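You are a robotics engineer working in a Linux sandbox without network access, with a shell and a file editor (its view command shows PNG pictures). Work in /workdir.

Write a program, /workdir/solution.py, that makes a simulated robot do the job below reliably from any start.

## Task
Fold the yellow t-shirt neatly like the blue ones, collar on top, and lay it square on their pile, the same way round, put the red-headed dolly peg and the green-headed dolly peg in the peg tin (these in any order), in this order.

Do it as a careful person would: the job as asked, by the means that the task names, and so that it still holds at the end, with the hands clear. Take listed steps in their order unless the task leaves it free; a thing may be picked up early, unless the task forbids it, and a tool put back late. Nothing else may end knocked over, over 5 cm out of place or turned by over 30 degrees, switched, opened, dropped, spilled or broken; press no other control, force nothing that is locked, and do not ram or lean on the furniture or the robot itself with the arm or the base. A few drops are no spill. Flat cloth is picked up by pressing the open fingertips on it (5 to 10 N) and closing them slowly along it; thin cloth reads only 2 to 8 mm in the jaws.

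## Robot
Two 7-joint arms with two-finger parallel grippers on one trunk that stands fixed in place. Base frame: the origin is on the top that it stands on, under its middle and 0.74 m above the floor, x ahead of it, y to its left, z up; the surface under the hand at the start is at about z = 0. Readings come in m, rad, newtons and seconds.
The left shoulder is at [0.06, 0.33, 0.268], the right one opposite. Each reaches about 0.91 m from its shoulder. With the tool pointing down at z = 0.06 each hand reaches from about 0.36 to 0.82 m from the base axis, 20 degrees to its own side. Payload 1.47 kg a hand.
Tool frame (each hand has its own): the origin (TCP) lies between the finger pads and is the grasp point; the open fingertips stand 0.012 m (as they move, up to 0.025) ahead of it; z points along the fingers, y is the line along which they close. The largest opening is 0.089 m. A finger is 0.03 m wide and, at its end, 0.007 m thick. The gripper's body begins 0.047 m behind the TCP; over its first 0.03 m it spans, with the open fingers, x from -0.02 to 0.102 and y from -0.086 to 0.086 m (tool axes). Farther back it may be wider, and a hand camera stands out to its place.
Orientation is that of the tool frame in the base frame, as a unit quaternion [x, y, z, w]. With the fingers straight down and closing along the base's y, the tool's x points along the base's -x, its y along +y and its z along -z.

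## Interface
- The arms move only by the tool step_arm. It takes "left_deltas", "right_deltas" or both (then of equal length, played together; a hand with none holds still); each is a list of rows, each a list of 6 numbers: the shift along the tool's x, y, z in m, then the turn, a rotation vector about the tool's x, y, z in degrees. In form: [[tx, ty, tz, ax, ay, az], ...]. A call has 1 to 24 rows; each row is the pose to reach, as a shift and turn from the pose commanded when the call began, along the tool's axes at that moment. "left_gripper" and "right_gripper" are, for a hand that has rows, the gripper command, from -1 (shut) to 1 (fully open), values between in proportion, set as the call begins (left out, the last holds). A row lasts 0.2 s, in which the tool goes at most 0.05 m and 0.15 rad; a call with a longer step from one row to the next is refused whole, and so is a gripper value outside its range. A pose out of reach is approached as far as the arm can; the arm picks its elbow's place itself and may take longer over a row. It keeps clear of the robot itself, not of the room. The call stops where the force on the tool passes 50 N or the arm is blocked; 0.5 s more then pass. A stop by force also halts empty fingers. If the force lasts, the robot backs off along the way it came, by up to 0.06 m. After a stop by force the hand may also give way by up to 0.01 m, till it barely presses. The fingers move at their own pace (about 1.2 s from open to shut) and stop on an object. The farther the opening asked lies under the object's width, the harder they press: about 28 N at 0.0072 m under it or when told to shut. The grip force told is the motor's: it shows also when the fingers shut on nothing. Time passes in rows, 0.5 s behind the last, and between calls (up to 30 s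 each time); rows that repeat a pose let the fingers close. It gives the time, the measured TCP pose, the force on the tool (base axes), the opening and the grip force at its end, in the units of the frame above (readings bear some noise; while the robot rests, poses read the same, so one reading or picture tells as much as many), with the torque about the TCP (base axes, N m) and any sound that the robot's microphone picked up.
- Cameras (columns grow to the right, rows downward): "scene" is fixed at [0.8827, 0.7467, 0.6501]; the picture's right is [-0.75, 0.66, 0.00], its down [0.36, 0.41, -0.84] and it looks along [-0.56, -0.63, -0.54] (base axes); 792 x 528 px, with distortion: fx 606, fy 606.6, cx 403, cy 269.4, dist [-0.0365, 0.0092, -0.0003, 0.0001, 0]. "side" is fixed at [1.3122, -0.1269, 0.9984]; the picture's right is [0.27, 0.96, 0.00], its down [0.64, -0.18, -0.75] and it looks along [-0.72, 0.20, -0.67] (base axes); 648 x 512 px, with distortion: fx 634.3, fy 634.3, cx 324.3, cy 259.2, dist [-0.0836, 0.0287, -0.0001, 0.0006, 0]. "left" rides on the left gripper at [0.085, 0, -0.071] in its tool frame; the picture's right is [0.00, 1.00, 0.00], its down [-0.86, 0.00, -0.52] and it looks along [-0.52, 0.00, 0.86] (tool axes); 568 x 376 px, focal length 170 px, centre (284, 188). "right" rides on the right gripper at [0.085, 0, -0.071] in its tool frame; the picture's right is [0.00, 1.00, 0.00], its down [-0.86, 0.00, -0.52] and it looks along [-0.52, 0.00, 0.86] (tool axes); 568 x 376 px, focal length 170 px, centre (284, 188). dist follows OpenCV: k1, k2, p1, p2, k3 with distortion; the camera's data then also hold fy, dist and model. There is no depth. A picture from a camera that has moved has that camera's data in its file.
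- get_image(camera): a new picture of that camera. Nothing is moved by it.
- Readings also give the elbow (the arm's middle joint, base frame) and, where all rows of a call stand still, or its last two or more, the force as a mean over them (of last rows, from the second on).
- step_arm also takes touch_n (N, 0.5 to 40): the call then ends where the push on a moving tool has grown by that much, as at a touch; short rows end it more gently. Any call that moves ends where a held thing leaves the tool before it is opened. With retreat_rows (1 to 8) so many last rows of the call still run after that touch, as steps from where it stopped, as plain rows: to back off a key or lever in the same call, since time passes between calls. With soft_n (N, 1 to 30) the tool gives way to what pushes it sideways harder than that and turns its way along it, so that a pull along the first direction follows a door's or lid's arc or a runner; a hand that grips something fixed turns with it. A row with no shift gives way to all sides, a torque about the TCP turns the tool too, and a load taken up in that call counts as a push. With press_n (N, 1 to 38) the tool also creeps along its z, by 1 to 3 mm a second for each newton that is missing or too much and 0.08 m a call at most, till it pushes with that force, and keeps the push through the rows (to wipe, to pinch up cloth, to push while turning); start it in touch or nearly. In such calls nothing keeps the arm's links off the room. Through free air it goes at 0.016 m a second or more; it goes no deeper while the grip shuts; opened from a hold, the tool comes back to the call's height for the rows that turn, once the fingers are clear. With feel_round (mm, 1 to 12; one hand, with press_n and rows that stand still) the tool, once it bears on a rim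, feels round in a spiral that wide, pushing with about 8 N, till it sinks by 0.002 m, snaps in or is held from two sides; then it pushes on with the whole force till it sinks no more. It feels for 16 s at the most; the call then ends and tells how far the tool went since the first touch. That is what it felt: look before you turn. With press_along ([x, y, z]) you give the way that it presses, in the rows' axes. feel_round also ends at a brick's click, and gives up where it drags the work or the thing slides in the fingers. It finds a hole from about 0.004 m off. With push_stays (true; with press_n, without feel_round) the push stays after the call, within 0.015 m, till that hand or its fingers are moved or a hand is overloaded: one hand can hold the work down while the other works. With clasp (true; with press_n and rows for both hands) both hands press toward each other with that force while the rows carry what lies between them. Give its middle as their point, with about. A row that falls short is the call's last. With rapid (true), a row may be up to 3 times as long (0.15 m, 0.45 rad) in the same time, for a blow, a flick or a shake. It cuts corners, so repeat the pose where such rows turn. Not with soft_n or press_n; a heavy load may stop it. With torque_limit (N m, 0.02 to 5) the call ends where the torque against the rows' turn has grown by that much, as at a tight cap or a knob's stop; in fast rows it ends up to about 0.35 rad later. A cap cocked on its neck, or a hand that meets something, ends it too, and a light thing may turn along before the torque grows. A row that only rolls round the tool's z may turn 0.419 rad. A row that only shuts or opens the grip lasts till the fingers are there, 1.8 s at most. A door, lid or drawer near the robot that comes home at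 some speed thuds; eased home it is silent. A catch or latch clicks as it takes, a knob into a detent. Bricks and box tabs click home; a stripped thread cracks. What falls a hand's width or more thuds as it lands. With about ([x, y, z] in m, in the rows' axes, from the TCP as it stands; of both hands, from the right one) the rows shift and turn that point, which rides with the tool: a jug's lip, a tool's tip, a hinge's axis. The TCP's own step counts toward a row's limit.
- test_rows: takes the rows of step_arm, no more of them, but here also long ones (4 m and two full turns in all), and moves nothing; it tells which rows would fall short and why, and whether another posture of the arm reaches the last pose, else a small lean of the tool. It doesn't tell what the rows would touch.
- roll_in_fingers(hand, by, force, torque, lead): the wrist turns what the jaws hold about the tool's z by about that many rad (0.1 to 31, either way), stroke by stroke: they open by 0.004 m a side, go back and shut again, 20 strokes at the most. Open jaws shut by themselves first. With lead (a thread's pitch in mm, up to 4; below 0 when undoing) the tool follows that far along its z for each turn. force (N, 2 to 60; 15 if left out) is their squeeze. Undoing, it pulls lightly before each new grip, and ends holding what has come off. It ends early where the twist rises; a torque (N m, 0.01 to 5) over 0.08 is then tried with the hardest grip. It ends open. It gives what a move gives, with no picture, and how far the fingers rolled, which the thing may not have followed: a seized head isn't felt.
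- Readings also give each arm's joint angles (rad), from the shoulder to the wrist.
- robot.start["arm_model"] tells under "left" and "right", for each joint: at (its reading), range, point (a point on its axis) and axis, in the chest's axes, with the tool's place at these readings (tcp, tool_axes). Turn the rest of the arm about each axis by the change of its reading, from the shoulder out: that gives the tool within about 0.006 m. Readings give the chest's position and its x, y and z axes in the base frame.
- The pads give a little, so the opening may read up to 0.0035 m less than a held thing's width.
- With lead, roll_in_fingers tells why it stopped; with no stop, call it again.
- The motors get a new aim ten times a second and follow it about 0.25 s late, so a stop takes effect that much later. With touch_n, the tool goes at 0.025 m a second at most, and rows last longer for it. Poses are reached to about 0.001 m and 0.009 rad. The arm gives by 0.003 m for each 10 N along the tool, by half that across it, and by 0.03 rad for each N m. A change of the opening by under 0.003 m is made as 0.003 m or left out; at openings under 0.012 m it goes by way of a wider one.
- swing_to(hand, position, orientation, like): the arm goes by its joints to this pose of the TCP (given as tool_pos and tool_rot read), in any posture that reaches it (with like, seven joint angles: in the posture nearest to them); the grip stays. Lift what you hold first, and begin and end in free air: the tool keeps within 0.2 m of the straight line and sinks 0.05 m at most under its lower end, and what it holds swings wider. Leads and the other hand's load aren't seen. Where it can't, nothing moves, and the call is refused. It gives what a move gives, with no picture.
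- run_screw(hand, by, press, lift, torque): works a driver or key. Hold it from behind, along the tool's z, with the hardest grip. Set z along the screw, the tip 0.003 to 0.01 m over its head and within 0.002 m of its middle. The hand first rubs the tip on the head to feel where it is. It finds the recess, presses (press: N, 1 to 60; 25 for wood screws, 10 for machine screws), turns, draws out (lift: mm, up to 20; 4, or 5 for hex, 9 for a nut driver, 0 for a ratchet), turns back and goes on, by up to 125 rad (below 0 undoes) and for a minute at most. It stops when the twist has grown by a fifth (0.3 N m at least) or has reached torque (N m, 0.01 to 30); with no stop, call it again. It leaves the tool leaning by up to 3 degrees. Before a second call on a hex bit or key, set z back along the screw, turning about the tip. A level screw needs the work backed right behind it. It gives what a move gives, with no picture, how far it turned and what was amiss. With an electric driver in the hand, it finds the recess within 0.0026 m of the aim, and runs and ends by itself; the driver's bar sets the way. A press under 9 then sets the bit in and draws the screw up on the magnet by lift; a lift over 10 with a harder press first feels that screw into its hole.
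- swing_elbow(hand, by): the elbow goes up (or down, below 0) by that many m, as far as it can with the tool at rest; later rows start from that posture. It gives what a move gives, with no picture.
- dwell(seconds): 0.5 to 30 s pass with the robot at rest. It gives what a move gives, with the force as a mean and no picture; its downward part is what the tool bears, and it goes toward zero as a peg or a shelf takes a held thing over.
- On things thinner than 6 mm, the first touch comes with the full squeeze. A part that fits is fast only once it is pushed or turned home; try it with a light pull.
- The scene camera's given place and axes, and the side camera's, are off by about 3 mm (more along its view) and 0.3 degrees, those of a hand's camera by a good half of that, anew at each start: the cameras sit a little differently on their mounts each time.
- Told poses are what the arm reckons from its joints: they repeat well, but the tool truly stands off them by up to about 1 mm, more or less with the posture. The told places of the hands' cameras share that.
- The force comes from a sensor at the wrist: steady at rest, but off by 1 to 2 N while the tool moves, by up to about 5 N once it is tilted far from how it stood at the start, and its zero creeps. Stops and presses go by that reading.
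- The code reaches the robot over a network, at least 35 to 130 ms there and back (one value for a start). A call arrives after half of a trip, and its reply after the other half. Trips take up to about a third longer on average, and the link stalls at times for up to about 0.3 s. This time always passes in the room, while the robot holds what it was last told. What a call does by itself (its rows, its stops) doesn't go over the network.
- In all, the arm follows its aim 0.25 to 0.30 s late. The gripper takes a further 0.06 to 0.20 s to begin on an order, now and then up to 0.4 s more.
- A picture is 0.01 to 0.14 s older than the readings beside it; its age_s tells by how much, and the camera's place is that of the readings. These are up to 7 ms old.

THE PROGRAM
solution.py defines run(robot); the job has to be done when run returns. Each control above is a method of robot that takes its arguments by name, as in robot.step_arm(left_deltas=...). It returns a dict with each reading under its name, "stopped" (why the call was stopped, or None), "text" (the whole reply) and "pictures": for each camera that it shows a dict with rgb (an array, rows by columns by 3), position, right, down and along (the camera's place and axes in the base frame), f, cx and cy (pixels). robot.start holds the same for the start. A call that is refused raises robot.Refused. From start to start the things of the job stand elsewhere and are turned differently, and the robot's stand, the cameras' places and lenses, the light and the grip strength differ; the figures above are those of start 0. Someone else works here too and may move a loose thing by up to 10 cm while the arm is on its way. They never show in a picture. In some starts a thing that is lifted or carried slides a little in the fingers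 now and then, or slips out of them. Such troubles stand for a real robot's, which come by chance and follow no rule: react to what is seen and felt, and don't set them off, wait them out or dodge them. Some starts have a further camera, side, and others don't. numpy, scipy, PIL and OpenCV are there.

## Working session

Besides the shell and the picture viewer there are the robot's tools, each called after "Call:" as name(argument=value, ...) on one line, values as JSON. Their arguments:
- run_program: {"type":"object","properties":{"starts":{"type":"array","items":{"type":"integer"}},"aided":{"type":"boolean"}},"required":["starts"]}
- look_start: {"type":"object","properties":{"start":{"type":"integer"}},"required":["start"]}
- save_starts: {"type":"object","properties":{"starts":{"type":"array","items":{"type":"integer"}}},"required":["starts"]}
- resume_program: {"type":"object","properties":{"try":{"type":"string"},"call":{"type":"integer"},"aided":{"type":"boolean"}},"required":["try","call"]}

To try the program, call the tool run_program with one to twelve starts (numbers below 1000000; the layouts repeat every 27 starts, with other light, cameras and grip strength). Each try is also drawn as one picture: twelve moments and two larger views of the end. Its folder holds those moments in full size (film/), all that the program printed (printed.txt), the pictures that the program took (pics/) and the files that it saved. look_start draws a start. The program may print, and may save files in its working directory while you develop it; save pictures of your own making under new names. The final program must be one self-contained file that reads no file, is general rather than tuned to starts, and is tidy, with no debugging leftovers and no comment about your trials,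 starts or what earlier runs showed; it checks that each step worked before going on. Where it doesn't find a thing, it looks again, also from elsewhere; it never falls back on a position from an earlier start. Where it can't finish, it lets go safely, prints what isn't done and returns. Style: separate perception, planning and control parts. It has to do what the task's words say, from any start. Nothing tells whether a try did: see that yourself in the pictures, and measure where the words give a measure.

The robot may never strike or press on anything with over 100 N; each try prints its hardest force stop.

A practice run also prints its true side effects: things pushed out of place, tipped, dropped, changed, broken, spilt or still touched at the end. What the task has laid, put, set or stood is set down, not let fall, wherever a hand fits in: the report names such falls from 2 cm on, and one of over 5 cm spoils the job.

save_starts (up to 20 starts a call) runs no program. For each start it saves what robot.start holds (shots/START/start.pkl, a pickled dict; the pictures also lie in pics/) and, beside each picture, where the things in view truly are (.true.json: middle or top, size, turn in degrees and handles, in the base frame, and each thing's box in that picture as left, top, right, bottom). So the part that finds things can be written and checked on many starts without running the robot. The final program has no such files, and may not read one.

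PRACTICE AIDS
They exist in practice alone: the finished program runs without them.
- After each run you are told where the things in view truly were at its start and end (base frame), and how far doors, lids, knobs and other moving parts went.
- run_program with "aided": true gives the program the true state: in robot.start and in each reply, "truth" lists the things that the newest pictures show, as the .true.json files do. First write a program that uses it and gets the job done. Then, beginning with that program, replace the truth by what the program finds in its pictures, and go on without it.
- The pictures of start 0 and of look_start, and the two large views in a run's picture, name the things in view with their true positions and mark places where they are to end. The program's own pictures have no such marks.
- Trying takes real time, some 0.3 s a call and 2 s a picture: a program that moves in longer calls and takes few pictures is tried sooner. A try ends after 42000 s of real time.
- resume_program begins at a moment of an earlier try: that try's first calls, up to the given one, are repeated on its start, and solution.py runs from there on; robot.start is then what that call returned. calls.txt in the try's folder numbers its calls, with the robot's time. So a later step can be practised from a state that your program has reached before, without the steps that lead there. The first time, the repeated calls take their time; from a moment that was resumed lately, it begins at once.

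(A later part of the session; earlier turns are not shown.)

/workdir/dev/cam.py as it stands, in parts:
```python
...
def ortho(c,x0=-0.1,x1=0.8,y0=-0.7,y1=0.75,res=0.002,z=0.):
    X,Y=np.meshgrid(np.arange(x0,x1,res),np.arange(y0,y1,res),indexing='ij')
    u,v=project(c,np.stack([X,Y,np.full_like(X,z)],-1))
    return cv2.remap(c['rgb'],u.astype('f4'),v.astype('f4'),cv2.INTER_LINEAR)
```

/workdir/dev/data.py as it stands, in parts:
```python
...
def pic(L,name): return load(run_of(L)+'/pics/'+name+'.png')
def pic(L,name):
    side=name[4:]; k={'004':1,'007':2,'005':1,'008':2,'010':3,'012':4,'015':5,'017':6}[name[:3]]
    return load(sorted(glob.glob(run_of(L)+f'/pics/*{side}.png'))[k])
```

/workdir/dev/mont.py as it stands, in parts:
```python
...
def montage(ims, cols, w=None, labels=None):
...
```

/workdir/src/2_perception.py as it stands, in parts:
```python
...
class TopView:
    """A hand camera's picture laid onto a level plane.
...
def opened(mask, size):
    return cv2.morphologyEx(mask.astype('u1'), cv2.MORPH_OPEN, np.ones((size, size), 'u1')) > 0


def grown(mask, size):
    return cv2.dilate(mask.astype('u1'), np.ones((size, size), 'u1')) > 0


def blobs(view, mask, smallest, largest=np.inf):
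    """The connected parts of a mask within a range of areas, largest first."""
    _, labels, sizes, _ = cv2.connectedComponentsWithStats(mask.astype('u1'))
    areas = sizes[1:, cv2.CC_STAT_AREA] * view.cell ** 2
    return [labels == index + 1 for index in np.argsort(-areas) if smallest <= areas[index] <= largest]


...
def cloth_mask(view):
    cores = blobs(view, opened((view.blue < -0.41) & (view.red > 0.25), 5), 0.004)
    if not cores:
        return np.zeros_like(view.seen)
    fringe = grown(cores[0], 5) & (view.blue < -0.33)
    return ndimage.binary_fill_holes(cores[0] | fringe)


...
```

```bash
cd /workdir; cat src/5_job.py
```

```text
# ============================================================================================ job

class Job:
    """The steps of the job. Each looks first, acts, and is checked by the next look."""

    def __init__(self, robot):
        self.robot = robot
        self.arms = Arms(robot)
        self.table_end = self.obstacles = self.hem_place = self.pile = self.tin = None
        self.cloth = None  # as last seen; None once it has been touched
        self.cloth_place, self.cloth_is_wide = None, False
        self.hem_smoothed = False
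        self.under_length = None  # from the packet's fold to the hem hidden in it

    # ------------------------------------------------------------------------------------ looking

    def search(self, hand, find, what, first, wide=False):
        """Looks down on the first place, then on others, until find makes something of a picture."""
        others = [(0.45, 0.3), (0.3, 0.42), (0.55, 0.15), (0.35, 0.1)]
        for index, place in enumerate([first] + [np.array(other) * (1, 1 if hand == 'left' else -0.5) for other in others]):
            self.look_from({hand: overhead(hand, place, wide or index > 0)})
            found = find(self.arms.photo(hand))
            if found is not None:
                return found
        raise Trouble(f'{what} cannot be found')

    def look_from(self, views):
        """Brings hands to viewing poses; a hand that has none steps aside."""
        aside = {'left': pose((0.35, 0.3), 0.27, 180), 'right': pose((0.35, -0.2), 0.27, 180)}
        goals = {hand: views.get(hand, aside[hand]) for hand in HANDS}
        way = {hand: goal for hand, goal in goals.items() if np.linalg.norm(self.arms.pose(hand)[:3] - goal[:3]) > 0.01}
        if way:
            self.arms.travel(way, None if 0.009 < self.arms.width('left') < 0.022 else FULL_OPENING)

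    def survey(self):
        self.arms.swing('left', pose((0.36, 0.36), 0.36, 180, (20, 0)))
        self.arms.swing('right', pose((0.29, -0.1), 0.38, 180, (20, 0)))
        left, right = self.arms.photo('left'), self.arms.photo('right')
        self.table_end, self.obstacles = find_room(right)
        self.hem_place = plan_hem_place(self.table_end, self.obstacles)
        cloth = find_cloth(right, 0.02)
        self.cloth_place = self.hem_place - 0.2 * AHEAD if cloth is None else cloth.points.mean(axis=0)
        self.pile = find_pile(left) or self.search('left', find_pile, 'the pile', np.array([0.45, 0.48]))
        self.tin = find_tin(left) or self.search('left', find_tin, 'the tin', np.array([0.4, 0.25]))
        return find_free_table(left)

    def look_at_cloth(self):
        """The shirt as it lies now, seen from nearly straight above it."""
        for _ in range(3):
            if self.cloth is not None:
                break
            on_pile = self.pile.distance(self.cloth_place) < 0.03
            height = PILE_TOP + 0.012 if on_pile else 0.005 if self.cloth_is_wide else 0.01
            cloth = self.search('left' if self.cloth_place[1] > 0.15 else 'right', lambda picture: find_cloth(picture, height),
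                                'the yellow shirt', self.cloth_place, self.cloth_is_wide)
            low, high = cloth.points.min(axis=0), cloth.points.max(axis=0)
            is_wide = (high - low).max() > 0.33
            if np.linalg.norm((low + high) / 2 - self.cloth_place) < 0.09 and is_wide <= self.cloth_is_wide:
                self.cloth = cloth
            self.cloth_place, self.cloth_is_wide = (low + high) / 2, is_wide
        if self.cloth is None:
            raise Trouble('the yellow shirt cannot be seen whole')
        return self.cloth

    def look_at_pile(self):
        for _ in range(3):
            earlier, self.pile = self.pile, self.search('left', find_pile, 'the pile', self.pile.centre)
            if np.linalg.norm(self.pile.centre - earlier.centre) < 0.04:
                break

    # -------------------------------------------------------------------------------------- shirt

    def achieve(self, is_done, act, tries=3):
        """Acts on the shirt until it is seen to be as wanted. Returns whether it is."""
        for _ in range(tries):
            cloth = self.look_at_cloth()
            if is_done(cloth):
                return True
            self.cloth = None
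            try:
                if act(cloth) is False:
                    return False
            except (Trouble, self.robot.Refused) as trouble:
                print(f'A move on the shirt failed: {trouble}')
                self.arms.let_go()
        return is_done(self.look_at_cloth())

    def expect_cloth(self, place, is_wide):
        self.cloth_place, self.cloth_is_wide = place, is_wide

    def is_flat(self, cloth):
        body = find_body(cloth)
        return (body is not None and body.width > SHIRT_WIDTH - (0.05 if self.hem_smoothed else 0.025)
                and cloth.area > 0.85 * SHIRT_LENGTH * SHIRT_WIDTH and abs(heading(body.axis)) < 10
                and np.linalg.norm(body.at(body.length / 2) - self.hem_place) < 0.045)

    def spread(self, cloth):
        hem = find_hem(cloth)
        if hem is None or hem.width < 0.22 or cloth.area < 0.06:
            self.stretch_by_sleeves(cloth)
        elif hem.width < SHIRT_WIDTH - 0.025 and not self.hem_smoothed:
            self.smooth_hem(hem)
        else:
            self.lay_by_hem(hem)

    def stretch_by_sleeves(self, cloth):
        """Takes the heap by the two corners that stick out of it, stretches it and lays it down."""
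        arms, y = self.arms, self.hem_place[1]
        right_tip, left_tip = find_tips(cloth)
        plans = {'left': plan_sleeve_grip('left', *left_tip), 'right': plan_sleeve_grip('right', *right_tip)}
        if is_cramped(plans['right'][0], self.obstacles):
            self.drag_heap(*plans.pop('left'))
            plans['right'] = plan_sleeve_grip('right', *self.far_tip())
        arms.pinch({hand: grip for hand, (grip, _) in plans.items()}, VARIANT['opening'],
                   {hand: run_up for hand, (_, run_up) in plans.items()})
        self.expect_cloth(np.array([0.34, y]), True)
        self.hem_smoothed = False
        yaws = (270, 270 + VARIANT['turn'])
        raised = {hand: reaching(hand, tips_of(arms.pose(hand))[:2], 0.145, arms.pose(hand)[3]) for hand in HANDS}
        arms.carry_cloth(as_way([raised, side_by_side(0.42, y, 0.335, 0.36, yaws)]))
        span = self.stretch(side_by_side(0.42, y, 0.335, 0.52, yaws), 2.0)
        arms.carry_cloth(plan_lay_by_sleeves(y, span, self.table_end, yaws))
        arms.release(HANDS, WIDE)

    def drag_heap(self, grip, run_up):
        """Pulls the heap into the open with the left hand, which keeps its hold."""
        self.look_from({'left': shifted(run_up, z=0.15)})
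        self.arms.pinch({'left': grip}, WIDE, {'left': run_up})
        pull = np.array([0.45, self.hem_place[1] + 0.12]) - grip[:2]
        pull *= min(1, 0.16 / np.linalg.norm(pull))
        self.arms.carry_cloth({'left': shifted(grip, pull, 0.009)}, 0.03)
        self.cloth_place = self.cloth_place + 0.6 * pull

    def far_tip(self):
        """The corner of the heap that lies farthest from the left hand's hold."""
        held = self.arms.pose('left')[:2]
        self.arms.travel({'right': overhead('right', self.cloth_place + 0.1 * unit(self.cloth_place - held))})
        cloth = find_cloth(self.arms.photo('right'), 0.01)
        if cloth is None:
            raise Trouble('the heap is out of sight')
        return corner_at(cloth, cloth.points[np.linalg.norm(cloth.points - held, axis=1).argmax()])

    def stretch(self, apart, force):
        """Draws the hands apart until the cloth between them is taut. Returns a span just short of that."""
        self.arms.carry_cloth(apart, 0.01, touch_n=force)
        return tips_of(self.arms.pose('left'))[1] - tips_of(self.arms.pose('right'))[1] - 0.008

    def smooth_hem(self, hem):
        """Strokes outward over both ends of the hem, to open a corner that is turned over."""
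        self.hem_smoothed = True
        self.arms.press(plan_hem_grips(hem, 0.055), 0, 4)
        outward = {'left': left_of(hem.axis), 'right': -left_of(hem.axis)}
        self.arms.move({hand: [shifted(self.arms.pose(hand), stroke * outward[hand], rise)
                               for stroke, rise in ((0.005, 0.001), (0.06, 0.001), (0.085, 0.01), (0.09, 0.08))]
                        for hand in HANDS}, 0.02)

    def lay_by_hem(self, hem):
        """Hangs the shirt from the corners of its hem and lays it out flat, collar toward the robot."""
        arms, y, span = self.arms, self.hem_place[1], hem.width - NARROW
        arms.pinch(plan_hem_grips(hem, NARROW / 2), NARROW)
        self.expect_cloth(self.hem_place - SHIRT_LENGTH / 2 * AHEAD, True)
        arms.carry_cloth(as_way([side_by_side(hem.centre[0] - 0.14, y, 0.275, span - 0.01),
                                 side_by_side(0.25, y, 0.425, span - 0.01)]))
        span = self.stretch(side_by_side(0.25, y, 0.425, span + 0.05), 1.5)
        arms.carry_cloth(plan_lay_by_hem(self.hem_place, span))
        arms.release(HANDS, NARROW)

    def fold_side(self, side):
        """Folds one side in, so that the strip left is centred on the collar and as wide as the pile."""
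        width = self.pile.width - 0.003

        def half_width(cloth, body):
            other = np.median(side_reach(cloth, body, -side))
            return width / 2 if other > width / 2 + 0.03 else np.clip(width - other, width / 2 - 0.012, width / 2 + 0.012)

        def is_done(cloth):
            body = find_body(cloth)
            return body is not None and side_reach(cloth, body, side).max() < half_width(cloth, body) + 0.022

        def fold(cloth):
            body = find_body(cloth)
            if body is None:
                return False
            grips, way = plan_side_fold(cloth, body, side, half_width(cloth, body), self.table_end)
            self.arms.pinch(grips, NARROW)
            self.arms.carry_cloth(way, 0.03)
            self.arms.release(HANDS, MEDIUM)

        return self.achieve(is_done, fold)

    def fold_in_half(self, cloth):
        body = find_body(cloth)
        if body is None:
            return False
        length = self.pile.length + 0.008
        grips, way = plan_half_fold(cloth, body, length)
        self.arms.pinch(grips, MEDIUM)
        self.expect_cloth(body.at(length / 2 + 0.02), False)
        self.under_length = None
        self.arms.carry_cloth(way, 0.04)
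        self.arms.release(HANDS, NARROW, 0.045 * body.axis)

    def bring_to_pile(self, cloth):
        """One move of the packet: off the table's edge, a quarter turn on the table, or onto the pile."""
        packet = find_packet(cloth)
        if packet is None:
            return False
        if packet.at(-packet.length / 2 + 0.03)[0] > self.table_end:
            return self.slide_in(packet)
        if self.under_length is None:
            self.under_length = SHIRT_LENGTH - packet.length - 0.004
        self.look_at_pile()
        turn = near_angle(heading(self.pile.axis) - heading(packet.axis), 45)
        if abs(turn) > 115:
            place = np.array([0.36, self.hem_place[1]])
            target, surface = Box(place, np.sign(turn) * left_of(packet.axis), packet.length, packet.width), 0.0
        else:
            target, surface = Box(self.pile.centre, self.pile.axis, packet.length - 0.004, packet.width), PILE_TOP
        carry = Carry(packet, self.under_length, target, surface)
        self.look_from({})
        self.arms.pinch(carry.grips(), WIDE)
        self.arms.carry_cloth(carry.lift(), 0.035)
        self.expect_cloth(target.centre, False)
        self.arms.carry_cloth(carry.cross(), 0.035)
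        self.arms.carry_cloth(carry.lay(), 0.025)
        self.arms.release(HANDS, WIDE)

    def slide_in(self, packet):
        """Draws a packet that hangs over the table's far edge toward the robot by its fold."""
        pull = (packet.at(-packet.length / 2)[0] - self.table_end + 0.02) * packet.axis
        grips = {hand: pinching(hand, packet.at(packet.length / 2 - 0.03, side * GRIP_SPAN / 2), yaw, 8)
                 for hand, side, yaw in zip(HANDS, (-1, 1), (270, 90))}
        self.arms.press(grips, NARROW, 4)
        self.arms.move({hand: [shifted(self.arms.pose(hand), pull, -0.001), shifted(self.arms.pose(hand), pull, 0.09)]
                        for hand in HANDS}, 0.02)
        self.expect_cloth(packet.centre + pull, False)

    def is_on_pile(self, cloth):
        packet = find_packet(cloth)
        return packet is not None and self.pile.distance(packet.centre) < 0

    def is_centred(self, cloth):
        packet = find_packet(cloth)
        if packet is None:
            return False
        worst, shift = misfit(packet, self.pile)
        return worst < 0.012 or np.linalg.norm(shift) < 0.009

    def tug(self, cloth):
        packet = find_packet(cloth)
        if packet is None:
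            return False
        grips, way = plan_tug(cloth, packet, misfit(packet, self.pile)[1])
        self.arms.pinch(grips, NARROW)
        self.arms.carry_cloth(way, 0.012)
        self.arms.release(['left'], NARROW)

    def do_shirt(self):
        for _ in range(2):
            if (self.achieve(self.is_flat, self.spread, 7) and self.fold_side(-1) and self.fold_side(1)
                    and self.achieve(lambda cloth: find_packet(cloth) is not None, self.fold_in_half)
                    and self.achieve(self.is_on_pile, self.bring_to_pile, 6)):
                if not self.achieve(self.is_centred, self.tug):
                    print('The yellow shirt does not lie quite square on the pile.')
                return
        raise Trouble('it would not fold')

    # --------------------------------------------------------------------------------------- pegs

    def peg_lookout(self):
        return self.tin.centre + 0.08 * AHEAD

    def pick_peg(self, peg, colour):
        """Takes a peg, after looking at it once more from right above."""
        arms = self.arms
        for _ in range(3):
            arms.travel({'left': over_peg(peg, 0.095)}, PEG_OPENING)
            earlier, peg = peg, find_peg(arms.photo('left'), colour, peg.centre)
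            if peg is None:
                raise Trouble('it is no longer where it was seen')
            if np.linalg.norm(peg.centre - earlier.centre) < 0.015:
                break
        arms.move({'left': [over_peg(peg, 0.07), over_peg(peg, 0.034)]}, 0.03)
        arms.move({'left': over_peg(peg, -0.004)}, touch_n=4)
        if tips_of(arms.pose('left'))[2] > 0.019:
            raise Trouble('the fingers met something on the way down')
        arms.move({'left': shifted(arms.pose('left'), z=0.001)}, opening=0)
        arms.stay(['left'])
        arms.move({'left': over_peg(peg, PEG_CARRY_HEIGHT)}, 0.03)
        if not 0.009 < arms.width('left') < 0.024:
            raise Trouble('it is not in the jaws')

    def set_peg_down(self, bed, floor):
        """Lowers the held peg until it touches, and lets go; an end that meets a rim is drawn clear."""
        arms = self.arms
        for shift in (0, 0.012, -0.012, 0.024, -0.024):
            place = Box(bed.at(shift), bed.axis, bed.length, bed.width)
            arms.move({'left': over_peg(place, PEG_CARRY_HEIGHT)}, 0.03)
            arms.move({'left': over_peg(place, floor - 0.004)}, touch_n=3.5)
            if tips_of(arms.pose('left'))[2] < floor + 0.024:
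                return arms.release(['left'], arms.width('left') + 0.009)
        raise Trouble('it does not go down')

    def clear_pegs_from_pile(self, free, clearance):
        """Moves a peg aside that could not be taken later without brushing the folded shirt."""
        for colour in PEG_COLOURS:
            peg = find_peg(self.search('left', lambda picture: picture, 'a view', self.peg_lookout()), colour)
            rest = plan_peg_rest(free, clearance, self.hem_place, self.pile, self.tin)
            if peg is not None and rest is not None and crowds_pile(peg, self.pile):
                clearance = np.minimum(clearance, rest.distance(free))
                try:
                    self.pick_peg(peg, colour)
                    self.arms.move({'left': over_peg(rest, PEG_CARRY_HEIGHT)})
                    self.set_peg_down(rest, 0.0)
                except Trouble as trouble:
                    print(f'The {colour} peg could not be moved aside: {trouble}')
                    self.arms.let_go()

    def look_into_tin(self):
        """Where the heads of the pegs in the tin lie, by colour."""
        def tin_and_heads(picture):
            tin = find_tin(picture)
            return tin and (tin, heads_in_tin(picture, tin))

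        self.tin, heads = self.search('left', tin_and_heads, 'the tin', self.peg_lookout())
        return heads

    def stow_peg(self, colour, taken):
        peg = self.search('left', lambda picture: find_peg(picture, colour), f'the {colour} peg', self.peg_lookout())
        self.pick_peg(peg, colour)
        for _ in range(3):
            self.arms.move({'left': over_peg(plan_peg_bed(self.tin, taken), PEG_CARRY_HEIGHT)})
            earlier = self.tin
            self.tin = find_tin(self.arms.photo('left'), earlier.centre) or self.search(
                'left', find_tin, 'the tin', earlier.centre)
            if np.linalg.norm(self.tin.centre - earlier.centre) < 0.012:
                self.tin = earlier
                break
        self.set_peg_down(plan_peg_bed(self.tin, taken), TIN_FLOOR)

    def do_pegs(self):
        tries = dict.fromkeys(PEG_COLOURS, 0)
        while True:
            heads = self.look_into_tin()
            missing = [colour for colour in PEG_COLOURS if colour not in heads]
            if not missing:
                return
            colour = min(missing, key=tries.get)
            if tries[colour] == 5:
                raise Trouble('not in the tin: the ' + ' and the '.join(missing) + ' peg')
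            tries[colour] += 1
            try:
                self.stow_peg(colour, list(heads.values()))
            except (Trouble, self.robot.Refused) as trouble:
                print(f'A try with the {colour} peg failed: {trouble}')
                self.arms.let_go()


def run(robot):
    job = Job(robot)
    undone = 'the yellow shirt is not folded on the pile, and the pegs are not in the tin'
    try:
        job.clear_pegs_from_pile(*job.survey())
        job.do_shirt()
        undone = 'the pegs are not both in the tin'
        job.do_pegs()
    except (Trouble, robot.Refused) as trouble:
        print(f'Not done: {undone} ({trouble}).')
        try:
            job.arms.let_go()
        except (Trouble, robot.Refused) as trouble:
            print(f'The hands could not be cleared: {trouble}')
    else:
        print('Done: the yellow shirt lies folded on the pile, and both pegs are in the tin.')
```

```bash
cd /workdir; cat dev/lib.py dev/data.py dev/mock.py dev/tops.py dev/sheet.py dev/mont.py
```

```text
import sys,time,glob; sys.path.insert(0,'/workdir/dev')
from data import *
VARIANT={'depth':0.022,'turn':-90,'opening':0.03}
exec(''.join(open(f).read() for f in sorted(glob.glob('/workdir/src/[1-5]_*.py'))))
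import sys,glob,json; sys.path.insert(0,'/workdir/dev')
from tops import *
def run_of(L): return glob.glob(f'/workdir/runs/01[123]_start{L+27}')[0]
def T_of(L): return json.load(open(run_of(L)+'/T.json'))
def pic(L,name): return load(run_of(L)+'/pics/'+name+'.png')
def pic(L,name):
    side=name[4:]; k={'004':1,'007':2,'005':1,'008':2,'010':3,'012':4,'015':5,'017':6}[name[:3]]
    return load(sorted(glob.glob(run_of(L)+f'/pics/*{side}.png'))[k])
"""Kinematic stand-in for dry runs: checks row limits, crude reach and arm clearance."""
import numpy as np, pickle, json, glob, sys, os, copy
from scipy.spatial.transform import Rotation as Rot
class Refused(Exception): pass
SH={'left':np.array([0.06,0.33,0.268]),'right':np.array([0.06,-0.33,0.268])}
def skeleton(h,p,R):
    z=R[:,2]; w7=p-0.247*z; d=w7-SH[h]; rad=d-(d@z)*z; rad/=np.linalg.norm(rad)
    hor=np.r_[d[:2],0]; hor/=np.linalg.norm(hor)
    rad=hor-(hor@z)*z; rad/=np.linalg.norm(rad)
    W=w7-0.076*rad; d=W-SH[h]; D=np.linalg.norm(d); a,b=0.2977,0.3512
    x=np.clip((a*a-b*b+D*D)/(2*D),-a,a); u=d/D; up=np.array([0,0,1.])-u[2]*u; up/=np.linalg.norm(up)
    E=SH[h]+x*u+np.sqrt(a*a-x*x)*up
    S=[(E+(W-E)*t,0.055) for t in np.linspace(0,1,7)]+[(w7,0.05),(p-0.2*z,0.045),(p-0.16*z,0.045)]
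    S+=[(p+R@v,r) for v,r in (([0,0.03,-0.11],0.04),([0,-0.03,-0.11],0.04),([0,0.045,-0.06],0.02),([0,-0.045,-0.06],0.02),([0.085,0,-0.075],0.025),([-0.045,0,-0.11],0.02),([0,0,0],0.022))]
    return S,D
class Mock:
    Refused=Refused
    def __init__(s,n,truth=None):
        s.start=pickle.load(open(f'/workdir/shots/{n}/start.pkl','rb'))
        s.start['truth']=[t for f in glob.glob(f'/workdir/shots/{n}/pics/*.true.json') for t in json.load(open(f))['things']]
        s.st={k:v for k,v in s.start.items()}; s.truth=truth; s.calls=0; s.shots=0
    def step_arm(s,**a):
        s.calls+=1; st=dict(s.st); st['pictures']={}; st['stopped']=None; st['text']=''
        H=[h for h in SH if h+'_deltas' in a]; n=len(a[H[0]+'_deltas']); assert 1<=n<=24 and all(len(a[h+'_deltas'])==n for h in H)
        k=3 if a.get('rapid') else 1
        base={h:(np.array(st[h+'_tool_pos']),Rot.from_quat(st[h+'_tool_rot']).as_matrix()) for h in SH}; cur=dict(base); worst=(9,0); bad=set()
        for i in range(n):
            for h in H:
                r=np.array(a[h+'_deltas'][i]); p=base[h][0]+base[h][1]@r[:3]; R=base[h][1]@Rot.from_rotvec(r[3:],degrees=True).as_matrix()
                if np.linalg.norm(p-cur[h][0])>0.05*k+1e-6 or Rot.from_matrix(cur[h][1].T@R).magnitude()>0.15*k+1e-6: raise Refused(f'row {i} too long {np.linalg.norm(p-cur[h][0])} {Rot.from_matrix(cur[h][1].T@R).magnitude()}')
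                bear=lambda p:np.arctan2(p[1]-SH[h][1],p[0]-SH[h][0])
                dy=Rot.from_matrix(R@cur[h][1].T).as_rotvec()[2]-(bear(p)-bear(cur[h][0]))
                J=list(st[h+'_joint angles']); J[6]+=dy*(1 if h=='left' else -1); st[h+'_joint angles']=J
                if abs(J[6])>3.0: bad.add(h+' j7')
                cur[h]=(p,R); D=skeleton(h,p,R)[1]
                if D>0.645: bad.add(f'{h} far')
                if D<0.14: bad.add(f'{h} near')
            A,B=skeleton('left',*cur['left'])[0],skeleton('right',*cur['right'])[0]
            c=min(np.linalg.norm(p-q)-r-t for p,r in A for q,t in B); worst=min(worst,(c,i))
        if worst[0]<0.02 or bad: print(f'  call {s.calls}: clearance {worst[0]:.3f} row {worst[1]}',bad,{h:cur[h][0].round(2) for h in H})
        for h in H:
            st[h+'_tool_pos']=list(cur[h][0]); st[h+'_tool_rot']=list(Rot.from_matrix(cur[h][1]).as_quat())
            if h+'_gripper' in a:
                assert -1<=a[h+'_gripper']<=1; st[h+'_width']=max(0.004,(a[h+'_gripper']+1)/2*0.089)
        st['t']+=0.2*n+0.6; s.st=st; return st
    def get_image(s,camera):
        s.shots+=1; r=dict(s.st); r['pictures']={camera:s.start['pictures'][camera]}
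        r['truth']=s.truth(s) if s.truth else s.start['truth']; return r
    def dwell(s,seconds): return s.st
    def test_rows(s,**a): return {'text':'every row is in reach'}
def flat(xn,xh,yc,xs):
    return [{'name':'yellow t-shirt','centre':[0.3,yc,0],'own_corners':[[xh,yc+0.14,0],[xh,yc-0.14,0],[xs,yc-0.22,0],[xs,yc+0.22,0]],'neck':[xn,yc,0],'lies_open':1,'top_z':0.01}]
def dry(starts,truth,path='/workdir/solution.py'):
    os.makedirs('/workdir/tmp/dry',exist_ok=True); os.chdir('/workdir/tmp/dry')
    for n in starts:
        g={}; exec(compile(open(path).read(),path,'exec'),g); m=Mock(n,truth); print('start',n); g['run'](m); print('  t',round(m.st['t'],1))
import sys,glob; sys.path.insert(0,'/workdir/dev')
from mont import *; from cam import *
def top(png,res=0.0015,box=(0.04,0.62,-0.36,0.3),z=0.003):
    return ortho(load(png),*box,res=res,z=z)[:,:,::-1].copy()
import sys,glob; sys.path.insert(0,'/workdir/dev')
from tops import *
def around(f,p,size=0.42,px=380):
    c=load(f); u,v=project(c,np.array([p])); r=int(size/2*c['f']/((np.array(p)-c['position'])@c['along']))
    im=cv2.copyMakeBorder(c['rgb'][:,:,::-1],900,900,900,900,0); x,y=int(u[0])+900,int(v[0])+900
    if not(r<x<im.shape[1]-r and r<y<im.shape[0]-r): return np.zeros((px,px,3),'u1')
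    return cv2.resize(im[y-r:y+r,x-r:x+r],(px,px),interpolation=cv2.INTER_CUBIC)
import cv2, numpy as np, sys
def montage(ims, cols, w=None, labels=None):
    out=[]
    for i,im in enumerate(ims):
        if isinstance(im,str): im=cv2.imread(im)
        if im is None: im=np.zeros((100,150,3),np.uint8)
        if im.ndim==2: im=cv2.cvtColor(im,cv2.COLOR_GRAY2BGR)
        if w: im=cv2.resize(im,(w,int(im.shape[0]*w/im.shape[1])),interpolation=cv2.INTER_AREA if w<im.shape[1] else cv2.INTER_CUBIC)
        im=im.copy()
        if labels:
            cv2.putText(im,str(labels[i]),(3,16),0,0.5,(0,0,0),3);cv2.putText(im,str(labels[i]),(3,16),0,0.5,(255,255,255),1)
        out.append(im)
    H=max(o.shape[0] for o in out);W=max(o.shape[1] for o in out)
    rows=(len(out)+cols-1)//cols
    M=np.zeros((H*rows,W*cols,3),np.uint8)
    for i,o in enumerate(out):
        M[(i//cols)*H:(i//cols)*H+o.shape[0],(i%cols)*W:(i%cols)*W+o.shape[1]]=o
    return M
if __name__=='__main__':
    cv2.imwrite(sys.argv[1],montage(sys.argv[4:],int(sys.argv[2]),int(sys.argv[3]) or None,[s.split('/')[-1] for s in sys.argv[4:]]))
```

View /workdir/start0/pics/000_scene.png

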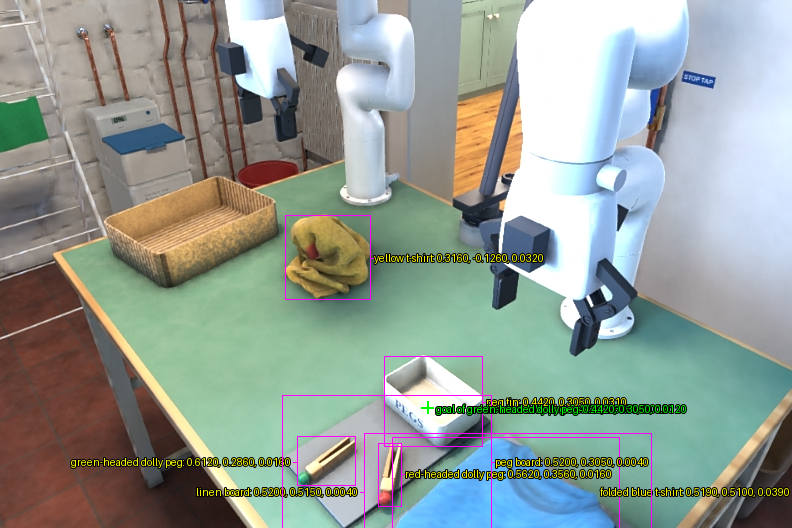

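```bash
cd /workdir; cat dev/cam.py; cat dev/base.py; ls runs/010_start26 runs/010_start26/pics; cat runs/011_start27/T.json | head -c 3000
```

```text
import numpy as np, cv2, json, pickle
def load(png):
    c=json.load(open(png[:-4]+'.json')); c={k:(np.array(v) if isinstance(v,list) else v) for k,v in c.items()}
    c['rgb']=cv2.imread(png)[:,:,::-1].copy(); return c
def project(c,P):
    d=P-c['position']; z=d@c['along']; zz=np.maximum(z,1e-6); x=d@c['right']/zz; y=d@c['down']/zz
    r2=x*x+y*y
    if 'dist' in c:
        k1,k2,p1,p2,k3=c['dist']; f=1+k1*r2+k2*r2*r2+k3*r2**3
        x,y=x*f+2*p1*x*y+p2*(r2+2*x*x), y*f+p1*(r2+2*y*y)+2*p2*x*y
    u=c['f']*x+c['cx']; v=c.get('fy',c['f'])*y+c['cy']
    bad=(z<0.01)|(r2>(1.5 if 'dist' in c else 9))
    return np.where(bad,-1e4,u),np.where(bad,-1e4,v)
def ortho(c,x0=-0.1,x1=0.8,y0=-0.7,y1=0.75,res=0.002,z=0.):
    X,Y=np.meshgrid(np.arange(x0,x1,res),np.arange(y0,y1,res),indexing='ij')
    u,v=project(c,np.stack([X,Y,np.full_like(X,z)],-1))
    return cv2.remap(c['rgb'],u.astype('f4'),v.astype('f4'),cv2.INTER_LINEAR)
import numpy as np, cv2, time, pickle, json
from scipy.spatial.transform import Rotation as Rot

DOWN = np.diag([-1., 1., -1.])
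SH = {'left': np.array([0.06, 0.33]), 'right': np.array([0.06, -0.33])}
HANDS=('left','right')
LOG = open('log.txt', 'w')
def say(*a): print(*a, file=LOG, flush=True)
def unit(v): v=np.asarray(v,float); return v/np.linalg.norm(v)
def ang(v): return float(np.degrees(np.arctan2(v[1],v[0])))
def dirn(a): return np.array([np.cos(np.radians(a)),np.sin(np.radians(a))])
def P(xy, z, yaw, lean=(0,0)): return np.array([xy[0],xy[1],z,yaw,lean[0],lean[1]],float)
def rot_of(q): return (Rot.from_rotvec([q[5],-q[4],0],degrees=True)*Rot.from_euler('z',q[3],degrees=True)).as_matrix()@DOWN
def wrap(h,q):
    q=np.array(q,float); b=ang(q[:2]-SH[h]); q[3]=b+(q[3]-b)%360; return q
def opening(w): return float(np.clip(2*w/0.089-1,-1,1))

class Bot:
    def __init__(s, robot):
        s.r = robot; s.last = robot.start; s.n = 0; s.t0=time.time()
    def pose(s, h):
        return np.array(s.last[h+'_tool_pos']), Rot.from_quat(s.last[h+'_tool_rot']).as_matrix()
    def q(s,h):
        p,R=s.pose(h); z=R[:,2]; n=np.hypot(z[0],z[1])
        lean=z[:2]/max(n,1e-9)*np.degrees(np.arctan2(n,-z[2]))
        R2=Rot.from_rotvec([lean[1],-lean[0],0],degrees=True).as_matrix().T@R@DOWN
        yaw=ang(R2[:,0]); j7=np.degrees(s.last[h+'_joint angles'][6])*(1 if h=='left' else -1)
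        guess=ang(p[:2]-SH[h])+180+j7
        yaw+=360*round((guess-yaw)/360)
        return np.r_[p,yaw,lean]
    def log(s, tag):
        l=s.last
        say(f"[{time.time()-s.t0:.0f}s t={l['t']:.1f} c{s.n}] {tag}", *[f"{h[0]}:{np.round(l[h+'_tool_pos'],3)} F{np.round(l[h+'_contact_force'],1)} w{l[h+'_width']*1000:.1f}" for h in HANDS], (l['stopped'] or '')[:60])
    def rows(s, h, Q):
        p0,R0 = s.pose(h)
        return [list(map(float,np.r_[R0.T@(q[:3]-p0), np.degrees(Rot.from_matrix(R0.T@rot_of(q)).as_rotvec())])) for q in Q]
    def plan(s, goals, step=0.045, turn=0.14):
        ways={h:[s.q(h)]+[wrap(h,q) for q in (g if isinstance(g,list) else [g])] for h,g in goals.items()}
        paths={h:[] for h in ways}
        for k in range(len(next(iter(ways.values())))-1):
            n=1
            st=step[k] if isinstance(step,list) else step
            for w in ways.values():
                d=w[k+1]-w[k]
                n=max(n,int(np.ceil(np.linalg.norm(d[:3])/st)),int(np.ceil(np.radians(np.linalg.norm(d[3:])*(1.2 if np.linalg.norm(d[4:])>5 and abs(d[3])>5 else 1))/turn)))
            for h,w in ways.items(): paths[h]+=[w[k]+(w[k+1]-w[k])*i/n for i in range(1,n+1)]
        return paths
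    def play(s, paths, grip=None, tag='play', **kw):
        n = len(next(iter(paths.values())))
        for i in range(0,n,24):
            a = {h+'_deltas': s.rows(h,Q[i:i+24]) for h,Q in paths.items()}
            for h in paths:
                g = grip.get(h) if isinstance(grip,dict) else grip
                if g is not None: a[h+'_gripper']=opening(g)
            s.last = s.r.step_arm(**a, **kw); s.n+=1; s.log(tag)
            if s.last['stopped']: break
            if 'press_n' not in kw and max(np.linalg.norm(s.pose(h)[0]-Q[min(i+23,n-1)][:3]) for h,Q in paths.items())>0.008:
                say('   SHORT:',[t for t in s.last['text'].split('\n') if not t.startswith(('left_','right_','chest','t:'))], s.last['left_joint angles'], s.last['right_joint angles']); 
        return s.last
    def go(s, goals, step=0.045, grip=None, hold=0, tag='go', **kw):
        if kw.get('rapid'): paths=s.plan(goals,step,0.4)
        else: paths=s.plan(goals,step)
        for h in paths: paths[h]+=[paths[h][-1]]*hold
        return s.play(paths,grip,tag,**kw)
    def still(s, hands, n=1, grip=None, tag='still', **kw):
        return s.play({h:[s.q(h)]*n for h in hands},grip,tag,**kw)
    def shot(s, cam, tag=''):
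        if cam not in s.r.start['pictures'] and cam=='side' and not getattr(s,'side',False): cam='scene'
        r = s.r.get_image(camera=cam); s.n+=1
        s.rep=r
        t=things(r).get('yellow t-shirt')
        if t: s.shirt=t
        say(f'   c{s.n} shot {cam} {tag}',{k:t[k] for k in ('own_corners','neck','lies_open','top_z')} if t else '')
        return r['pictures'][cam]
def things(rep):
    T=rep.get('truth',[]); T=T if isinstance(T,list) else T['things']
    out={}
    for t in T:
        if 'centre' in t and (t['name'] not in out or t['centre'][2]>out[t['name']]['centre'][2]): out[t['name']]=t
    return out
runs/010_start26:
calls.txt
film
film.png
log.txt
pics
printed.txt
solution.py

runs/010_start26/pics:
069_scene.json
069_scene.png
070_right.json
070_right.png
075_left.json
075_left.png
076_right.json
076_right.png
078_left.json
078_left.png
079_right.json
079_right.png
080_scene.json
080_scene.png
081_side.json
081_side.png
085_right.json
085_right.png
086_scene.json
086_scene.png
087_side.json
087_side.png
092_left.json
092_left.png
093_right.json
093_right.png
095_scene.json
095_scene.png
096_side.json
096_side.png
098_scene.json
098_scene.png
099_side.json
099_side.png
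101_left.json
101_left.png
102_right.json
102_right.png
103_scene.json
103_scene.png
104_side.json
104_side.png
107_right.json
107_right.png
108_scene.json
108_scene.png
109_side.json
109_side.png
114_left.json
114_left.png
115_right.json
115_right.png
117_scene.json
117_scene.png
118_side.json
118_side.png
120_scene.json
120_scene.png
121_side.json
121_side.png
123_left.json
123_left.png
124_right.json
124_right.png
125_scene.json
125_scene.png
126_side.json
126_side.png
129_left.json
129_left.png
130_right.json
130_right.png
131_side.json
131_side.png
{"yellow t-shirt": {"name": "yellow t-shirt", "centre": [0.316, -0.126, 0.032], "corners": [[0.206, -0.192, 0.009], [0.287, -0.232, 0.002], [0.403, -0.041, 0.003], [0.35, -0.019, 0.004]], "top_z": 0.111, "own_corners": [[0.299, -0.049, 0.001], [0.318, -0.119, 0.001], [0.225, -0.19, 0.001], [0.384, -0.06, 0.001]], "lies_open": 0.21, "neck": [0.306, -0.213, 0.005]}, "red-headed dolly peg": {"name": "red-headed dolly peg", "centre": [0.562, 0.356, 0.016], "size": [0.09, 0.016, 0.016], "yaw": 39.0, "tilt": 0, "foot_top_z": [0.008, 0.024]}, "green-headed dolly peg": {"name": "green-headed dolly peg", "centre": [0.612, 0.286, 0.016], "size": [0.09, 0.016, 0.016], "yaw": 4.0, "tilt": 0, "foot_top_z": [0.008, 0.024]}, "peg tin": {"name": "peg tin", "centre": [0.442, 0.305, 0.031], "size": [0.125, 0.085, 0.045], "yaw": 90.0, "tilt": 0, "foot_top_z": [0.008, 0.053]}, "folded blue t-shirt": {"name": "folded blue t-shirt", "centre": [0.519, 0.51, 0.039], "size": [0.189, 0.229, 0.021], "yaw": 91.0, "tilt": 0, "foot_top_z": [0.029, 0.05]}, "peg board": {"name": "peg board", "centre": [0.52, 0.305, 0.004], "size": [0.14, 0.26, 0.008], "yaw": 90.0, "tilt": 0, "foot_top_z": [0.0, 0.008]}, "linen board": {"name": "linen board", "centre": [0.52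, 0.515, 0.004], "size": [0.22, 0.26, 0.008], "yaw": 90.0, "tilt": 0, "foot_top_z": [0.0, 0.008]}}
```

```bash
cd /workdir; cat > tmp/t1.py <<'EOF'
import sys; sys.path.insert(0,'/workdir/dev')
from lib import *
ims=[]
for L in (11,16,24,3,7,18,5,25):
    c=pic(L,'004_right'); v=TopView(c,0.0)
    raw=(v.blue < -0.41) & (v.red > 0.25)
    im=ortho(c,0,0.85,-0.65,0.8,res=0.002,z=0)[:,:,::-1].copy()
    m=cloth_mask(v)
    a=im.copy(); a[raw]=(0,0,255); a[opened(raw,5)]=(255,0,255); a[m]=(255,255,255)
    ims+= [im[20:280,100:400],a[20:280,100:400]]
cv2.imwrite('tmp/a.png',montage(ims,4))
EOF
python3 tmp/t1.py
```

```text
(no output)
```

View /workdir/tmp/a.png

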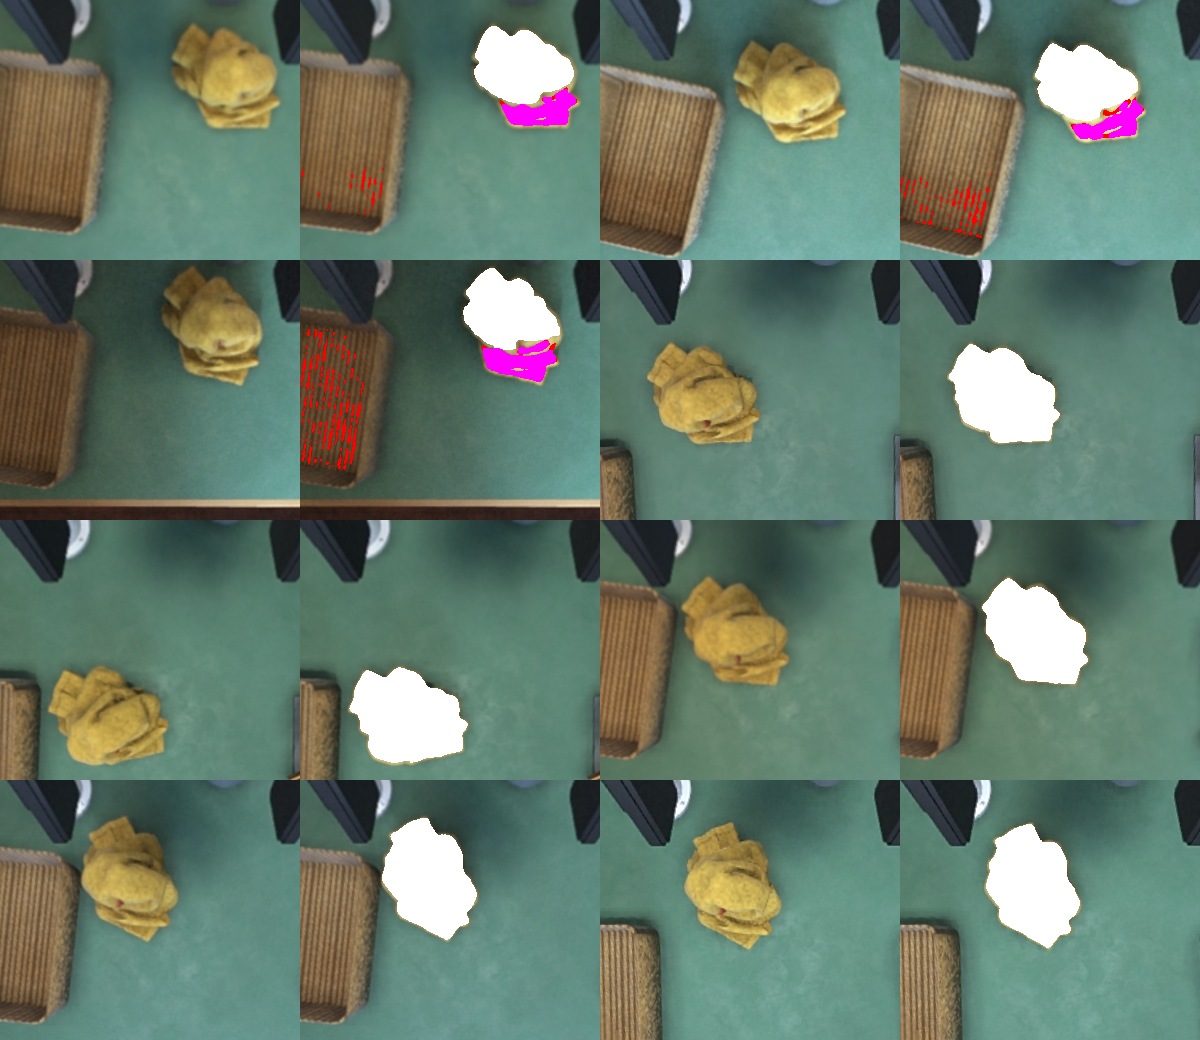

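```bash
cd /workdir; cat > tmp/t2.py <<'EOF'
import sys; sys.path.insert(0,'/workdir/dev')
from lib import *
plot=np.full((600,800,3),255,'u1')
def px(r,b): return int(100+r*550), int(50-b*450)
for L in range(27):
  for nm in ('004_right','007_right'):
    c=pic(L,nm); v=TopView(c,0.01)
    raw=opened((v.blue < -0.41) & (v.red > 0.25),5)
    big=blobs(v,grown(raw,7),0.004)[0]
    m=ndimage.binary_erosion(ndimage.binary_fill_holes(big),iterations=4)
    y=v.points[...,1]; x=v.points[...,0]
    bas=v.seen&~grown(big,5)&(y<-0.2)&(x>0.2)&(x<0.5)&(y>-0.55)&(v.red>0.25)&(v.light>-2)
    bas=opened(bas,5)
    rng=np.random.default_rng(0)
    for mask,col in ((m,(0,160,200)),(bas,(200,0,0))):
        if mask.sum()<10: continue
        i=rng.integers(0,mask.sum(),300)
        for r,b in zip(v.red[mask][i],v.blue[mask][i]): cv2.circle(plot,px(r,b),1,col,-1)
    q=lambda a:np.percentile(a,[2,50,98]).round(2) if len(a) else None
    if nm=='007_right': print(L,'cloth r',q(v.red[m]),'b',q(v.blue[m]),'| basket r',q(v.red[bas]),'b',q(v.blue[bas]))
for r in np.arange(0,1.3,0.2): cv2.putText(plot,'%.1f'%r,(px(r,0)[0]-10,20),0,0.4,(0,0,0))
for b in np.arange(0,-1.2,-0.2): cv2.putText(plot,'%.1f'%b,(10,px(0,b)[1]),0,0.4,(0,0,0))
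cv2.line(plot,px(0,-0.41),px(1.2,-0.41),(0,0,0))
cv2.imwrite('tmp/a.png',plot)
EOF
python3 tmp/t2.py
```

```text
0 cloth r [0.45 0.53 0.6 ] b [-0.71 -0.6  -0.36] | basket r [0.33 0.59 0.74] b [-0.36 -0.28 -0.05]
1 cloth r [0.46 0.55 0.62] b [-0.7  -0.59 -0.35] | basket r [0.3  0.57 0.63] b [-0.29 -0.22  0.02]
2 cloth r [0.44 0.53 0.58] b [-0.69 -0.6  -0.36] | basket r [0.33 0.58 0.62] b [-0.35 -0.25 -0.04]
3 cloth r [0.44 0.5  0.55] b [-0.64 -0.57 -0.36] | basket r [0.28 0.51 0.56] b [-0.26 -0.18  0.03]
4 cloth r [0.46 0.54 0.61] b [-0.69 -0.58 -0.35] | basket r [0.33 0.55 0.59] b [-0.33 -0.21  0.02]
5 cloth r [0.46 0.53 0.59] b [-0.66 -0.58 -0.35] | basket r [0.4  0.58 0.63] b [-0.31 -0.25 -0.04]
6 cloth r [0.43 0.52 0.59] b [-0.68 -0.58 -0.35] | basket r [0.33 0.55 0.62] b [-0.32 -0.23  0.03]
7 cloth r [0.43 0.5  0.55] b [-0.65 -0.55 -0.38] | basket r [0.32 0.52 0.56] b [-0.28 -0.22  0.04]
8 cloth r [0.46 0.52 0.58] b [-0.67 -0.58 -0.37] | basket r [0.32 0.57 0.63] b [-0.33 -0.25 -0.04]
9 cloth r [0.44 0.5  0.55] b [-0.65 -0.56 -0.36] | basket r [0.34 0.53 0.59] b [-0.32 -0.22 -0.07]
10 cloth r [0.44 0.54 0.63] b [-0.75 -0.6  -0.35] | basket r [0.35 0.58 0.68] b [-0.36 -0.28 -0.  ]
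11 cloth r [0.45 0.53 0.62] b [-0.72 -0.6  -0.36] | basket r [0.34 0.56 0.64] b [-0.36 -0.26 -0.08]
12 cloth r [0.44 0.52 0.57] b [-0.67 -0.59 -0.39] | basket r [0.29 0.56 0.61] b [-0.34 -0.25 -0.01]
13 cloth r [0.48 0.53 0.59] b [-0.65 -0.57 -0.36] | basket r [0.31 0.54 0.58] b [-0.29 -0.18  0.03]
14 cloth r [0.49 0.57 0.65] b [-0.76 -0.59 -0.36] | basket r [0.29 0.62 0.69] b [-0.35 -0.26  0.03]
15 cloth r [0.46 0.53 0.6 ] b [-0.7  -0.59 -0.37] | basket r [0.33 0.54 0.61] b [-0.29 -0.21 -0.01]
16 cloth r [0.45 0.56 0.65] b [-0.75 -0.61 -0.37] | basket r [0.35 0.56 0.76] b [-0.39 -0.24  0.04]
17 cloth r [0.42 0.5  0.55] b [-0.64 -0.56 -0.37] | basket r [0.32 0.51 0.56] b [-0.29 -0.18  0.03]
18 cloth r [0.45 0.51 0.56] b [-0.66 -0.58 -0.38] | basket r [0.37 0.57 0.61] b [-0.34 -0.27 -0.05]
19 cloth r [0.46 0.51 0.55] b [-0.64 -0.57 -0.38] | basket r [0.28 0.52 0.56] b [-0.24 -0.17  0.  ]
20 cloth r [0.44 0.49 0.55] b [-0.65 -0.57 -0.38] | basket r [0.29 0.52 0.58] b [-0.34 -0.21 -0.01]
21 cloth r [0.45 0.49 0.54] b [-0.63 -0.55 -0.37] | basket r [0.29 0.52 0.58] b [-0.3  -0.22  0.03]
22 cloth r [0.46 0.53 0.6 ] b [-0.7  -0.58 -0.37] | basket r [0.33 0.54 0.58] b [-0.28 -0.2   0.01]
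23 cloth r [0.47 0.57 0.63] b [-0.75 -0.62 -0.38] | basket r [0.32 0.62 0.68] b [-0.38 -0.3  -0.03]
24 cloth r [0.45 0.56 0.66] b [-0.77 -0.61 -0.37] | basket r [0.37 0.63 0.68] b [-0.44 -0.32 -0.13]
25 cloth r [0.47 0.51 0.56] b [-0.64 -0.56 -0.36] | basket r [0.33 0.53 0.58] b [-0.27 -0.17  0.  ]
26 cloth r [0.4  0.49 0.55] b [-0.63 -0.57 -0.37] | basket r [0.32 0.53 0.57] b [-0.29 -0.2  -0.04]
```

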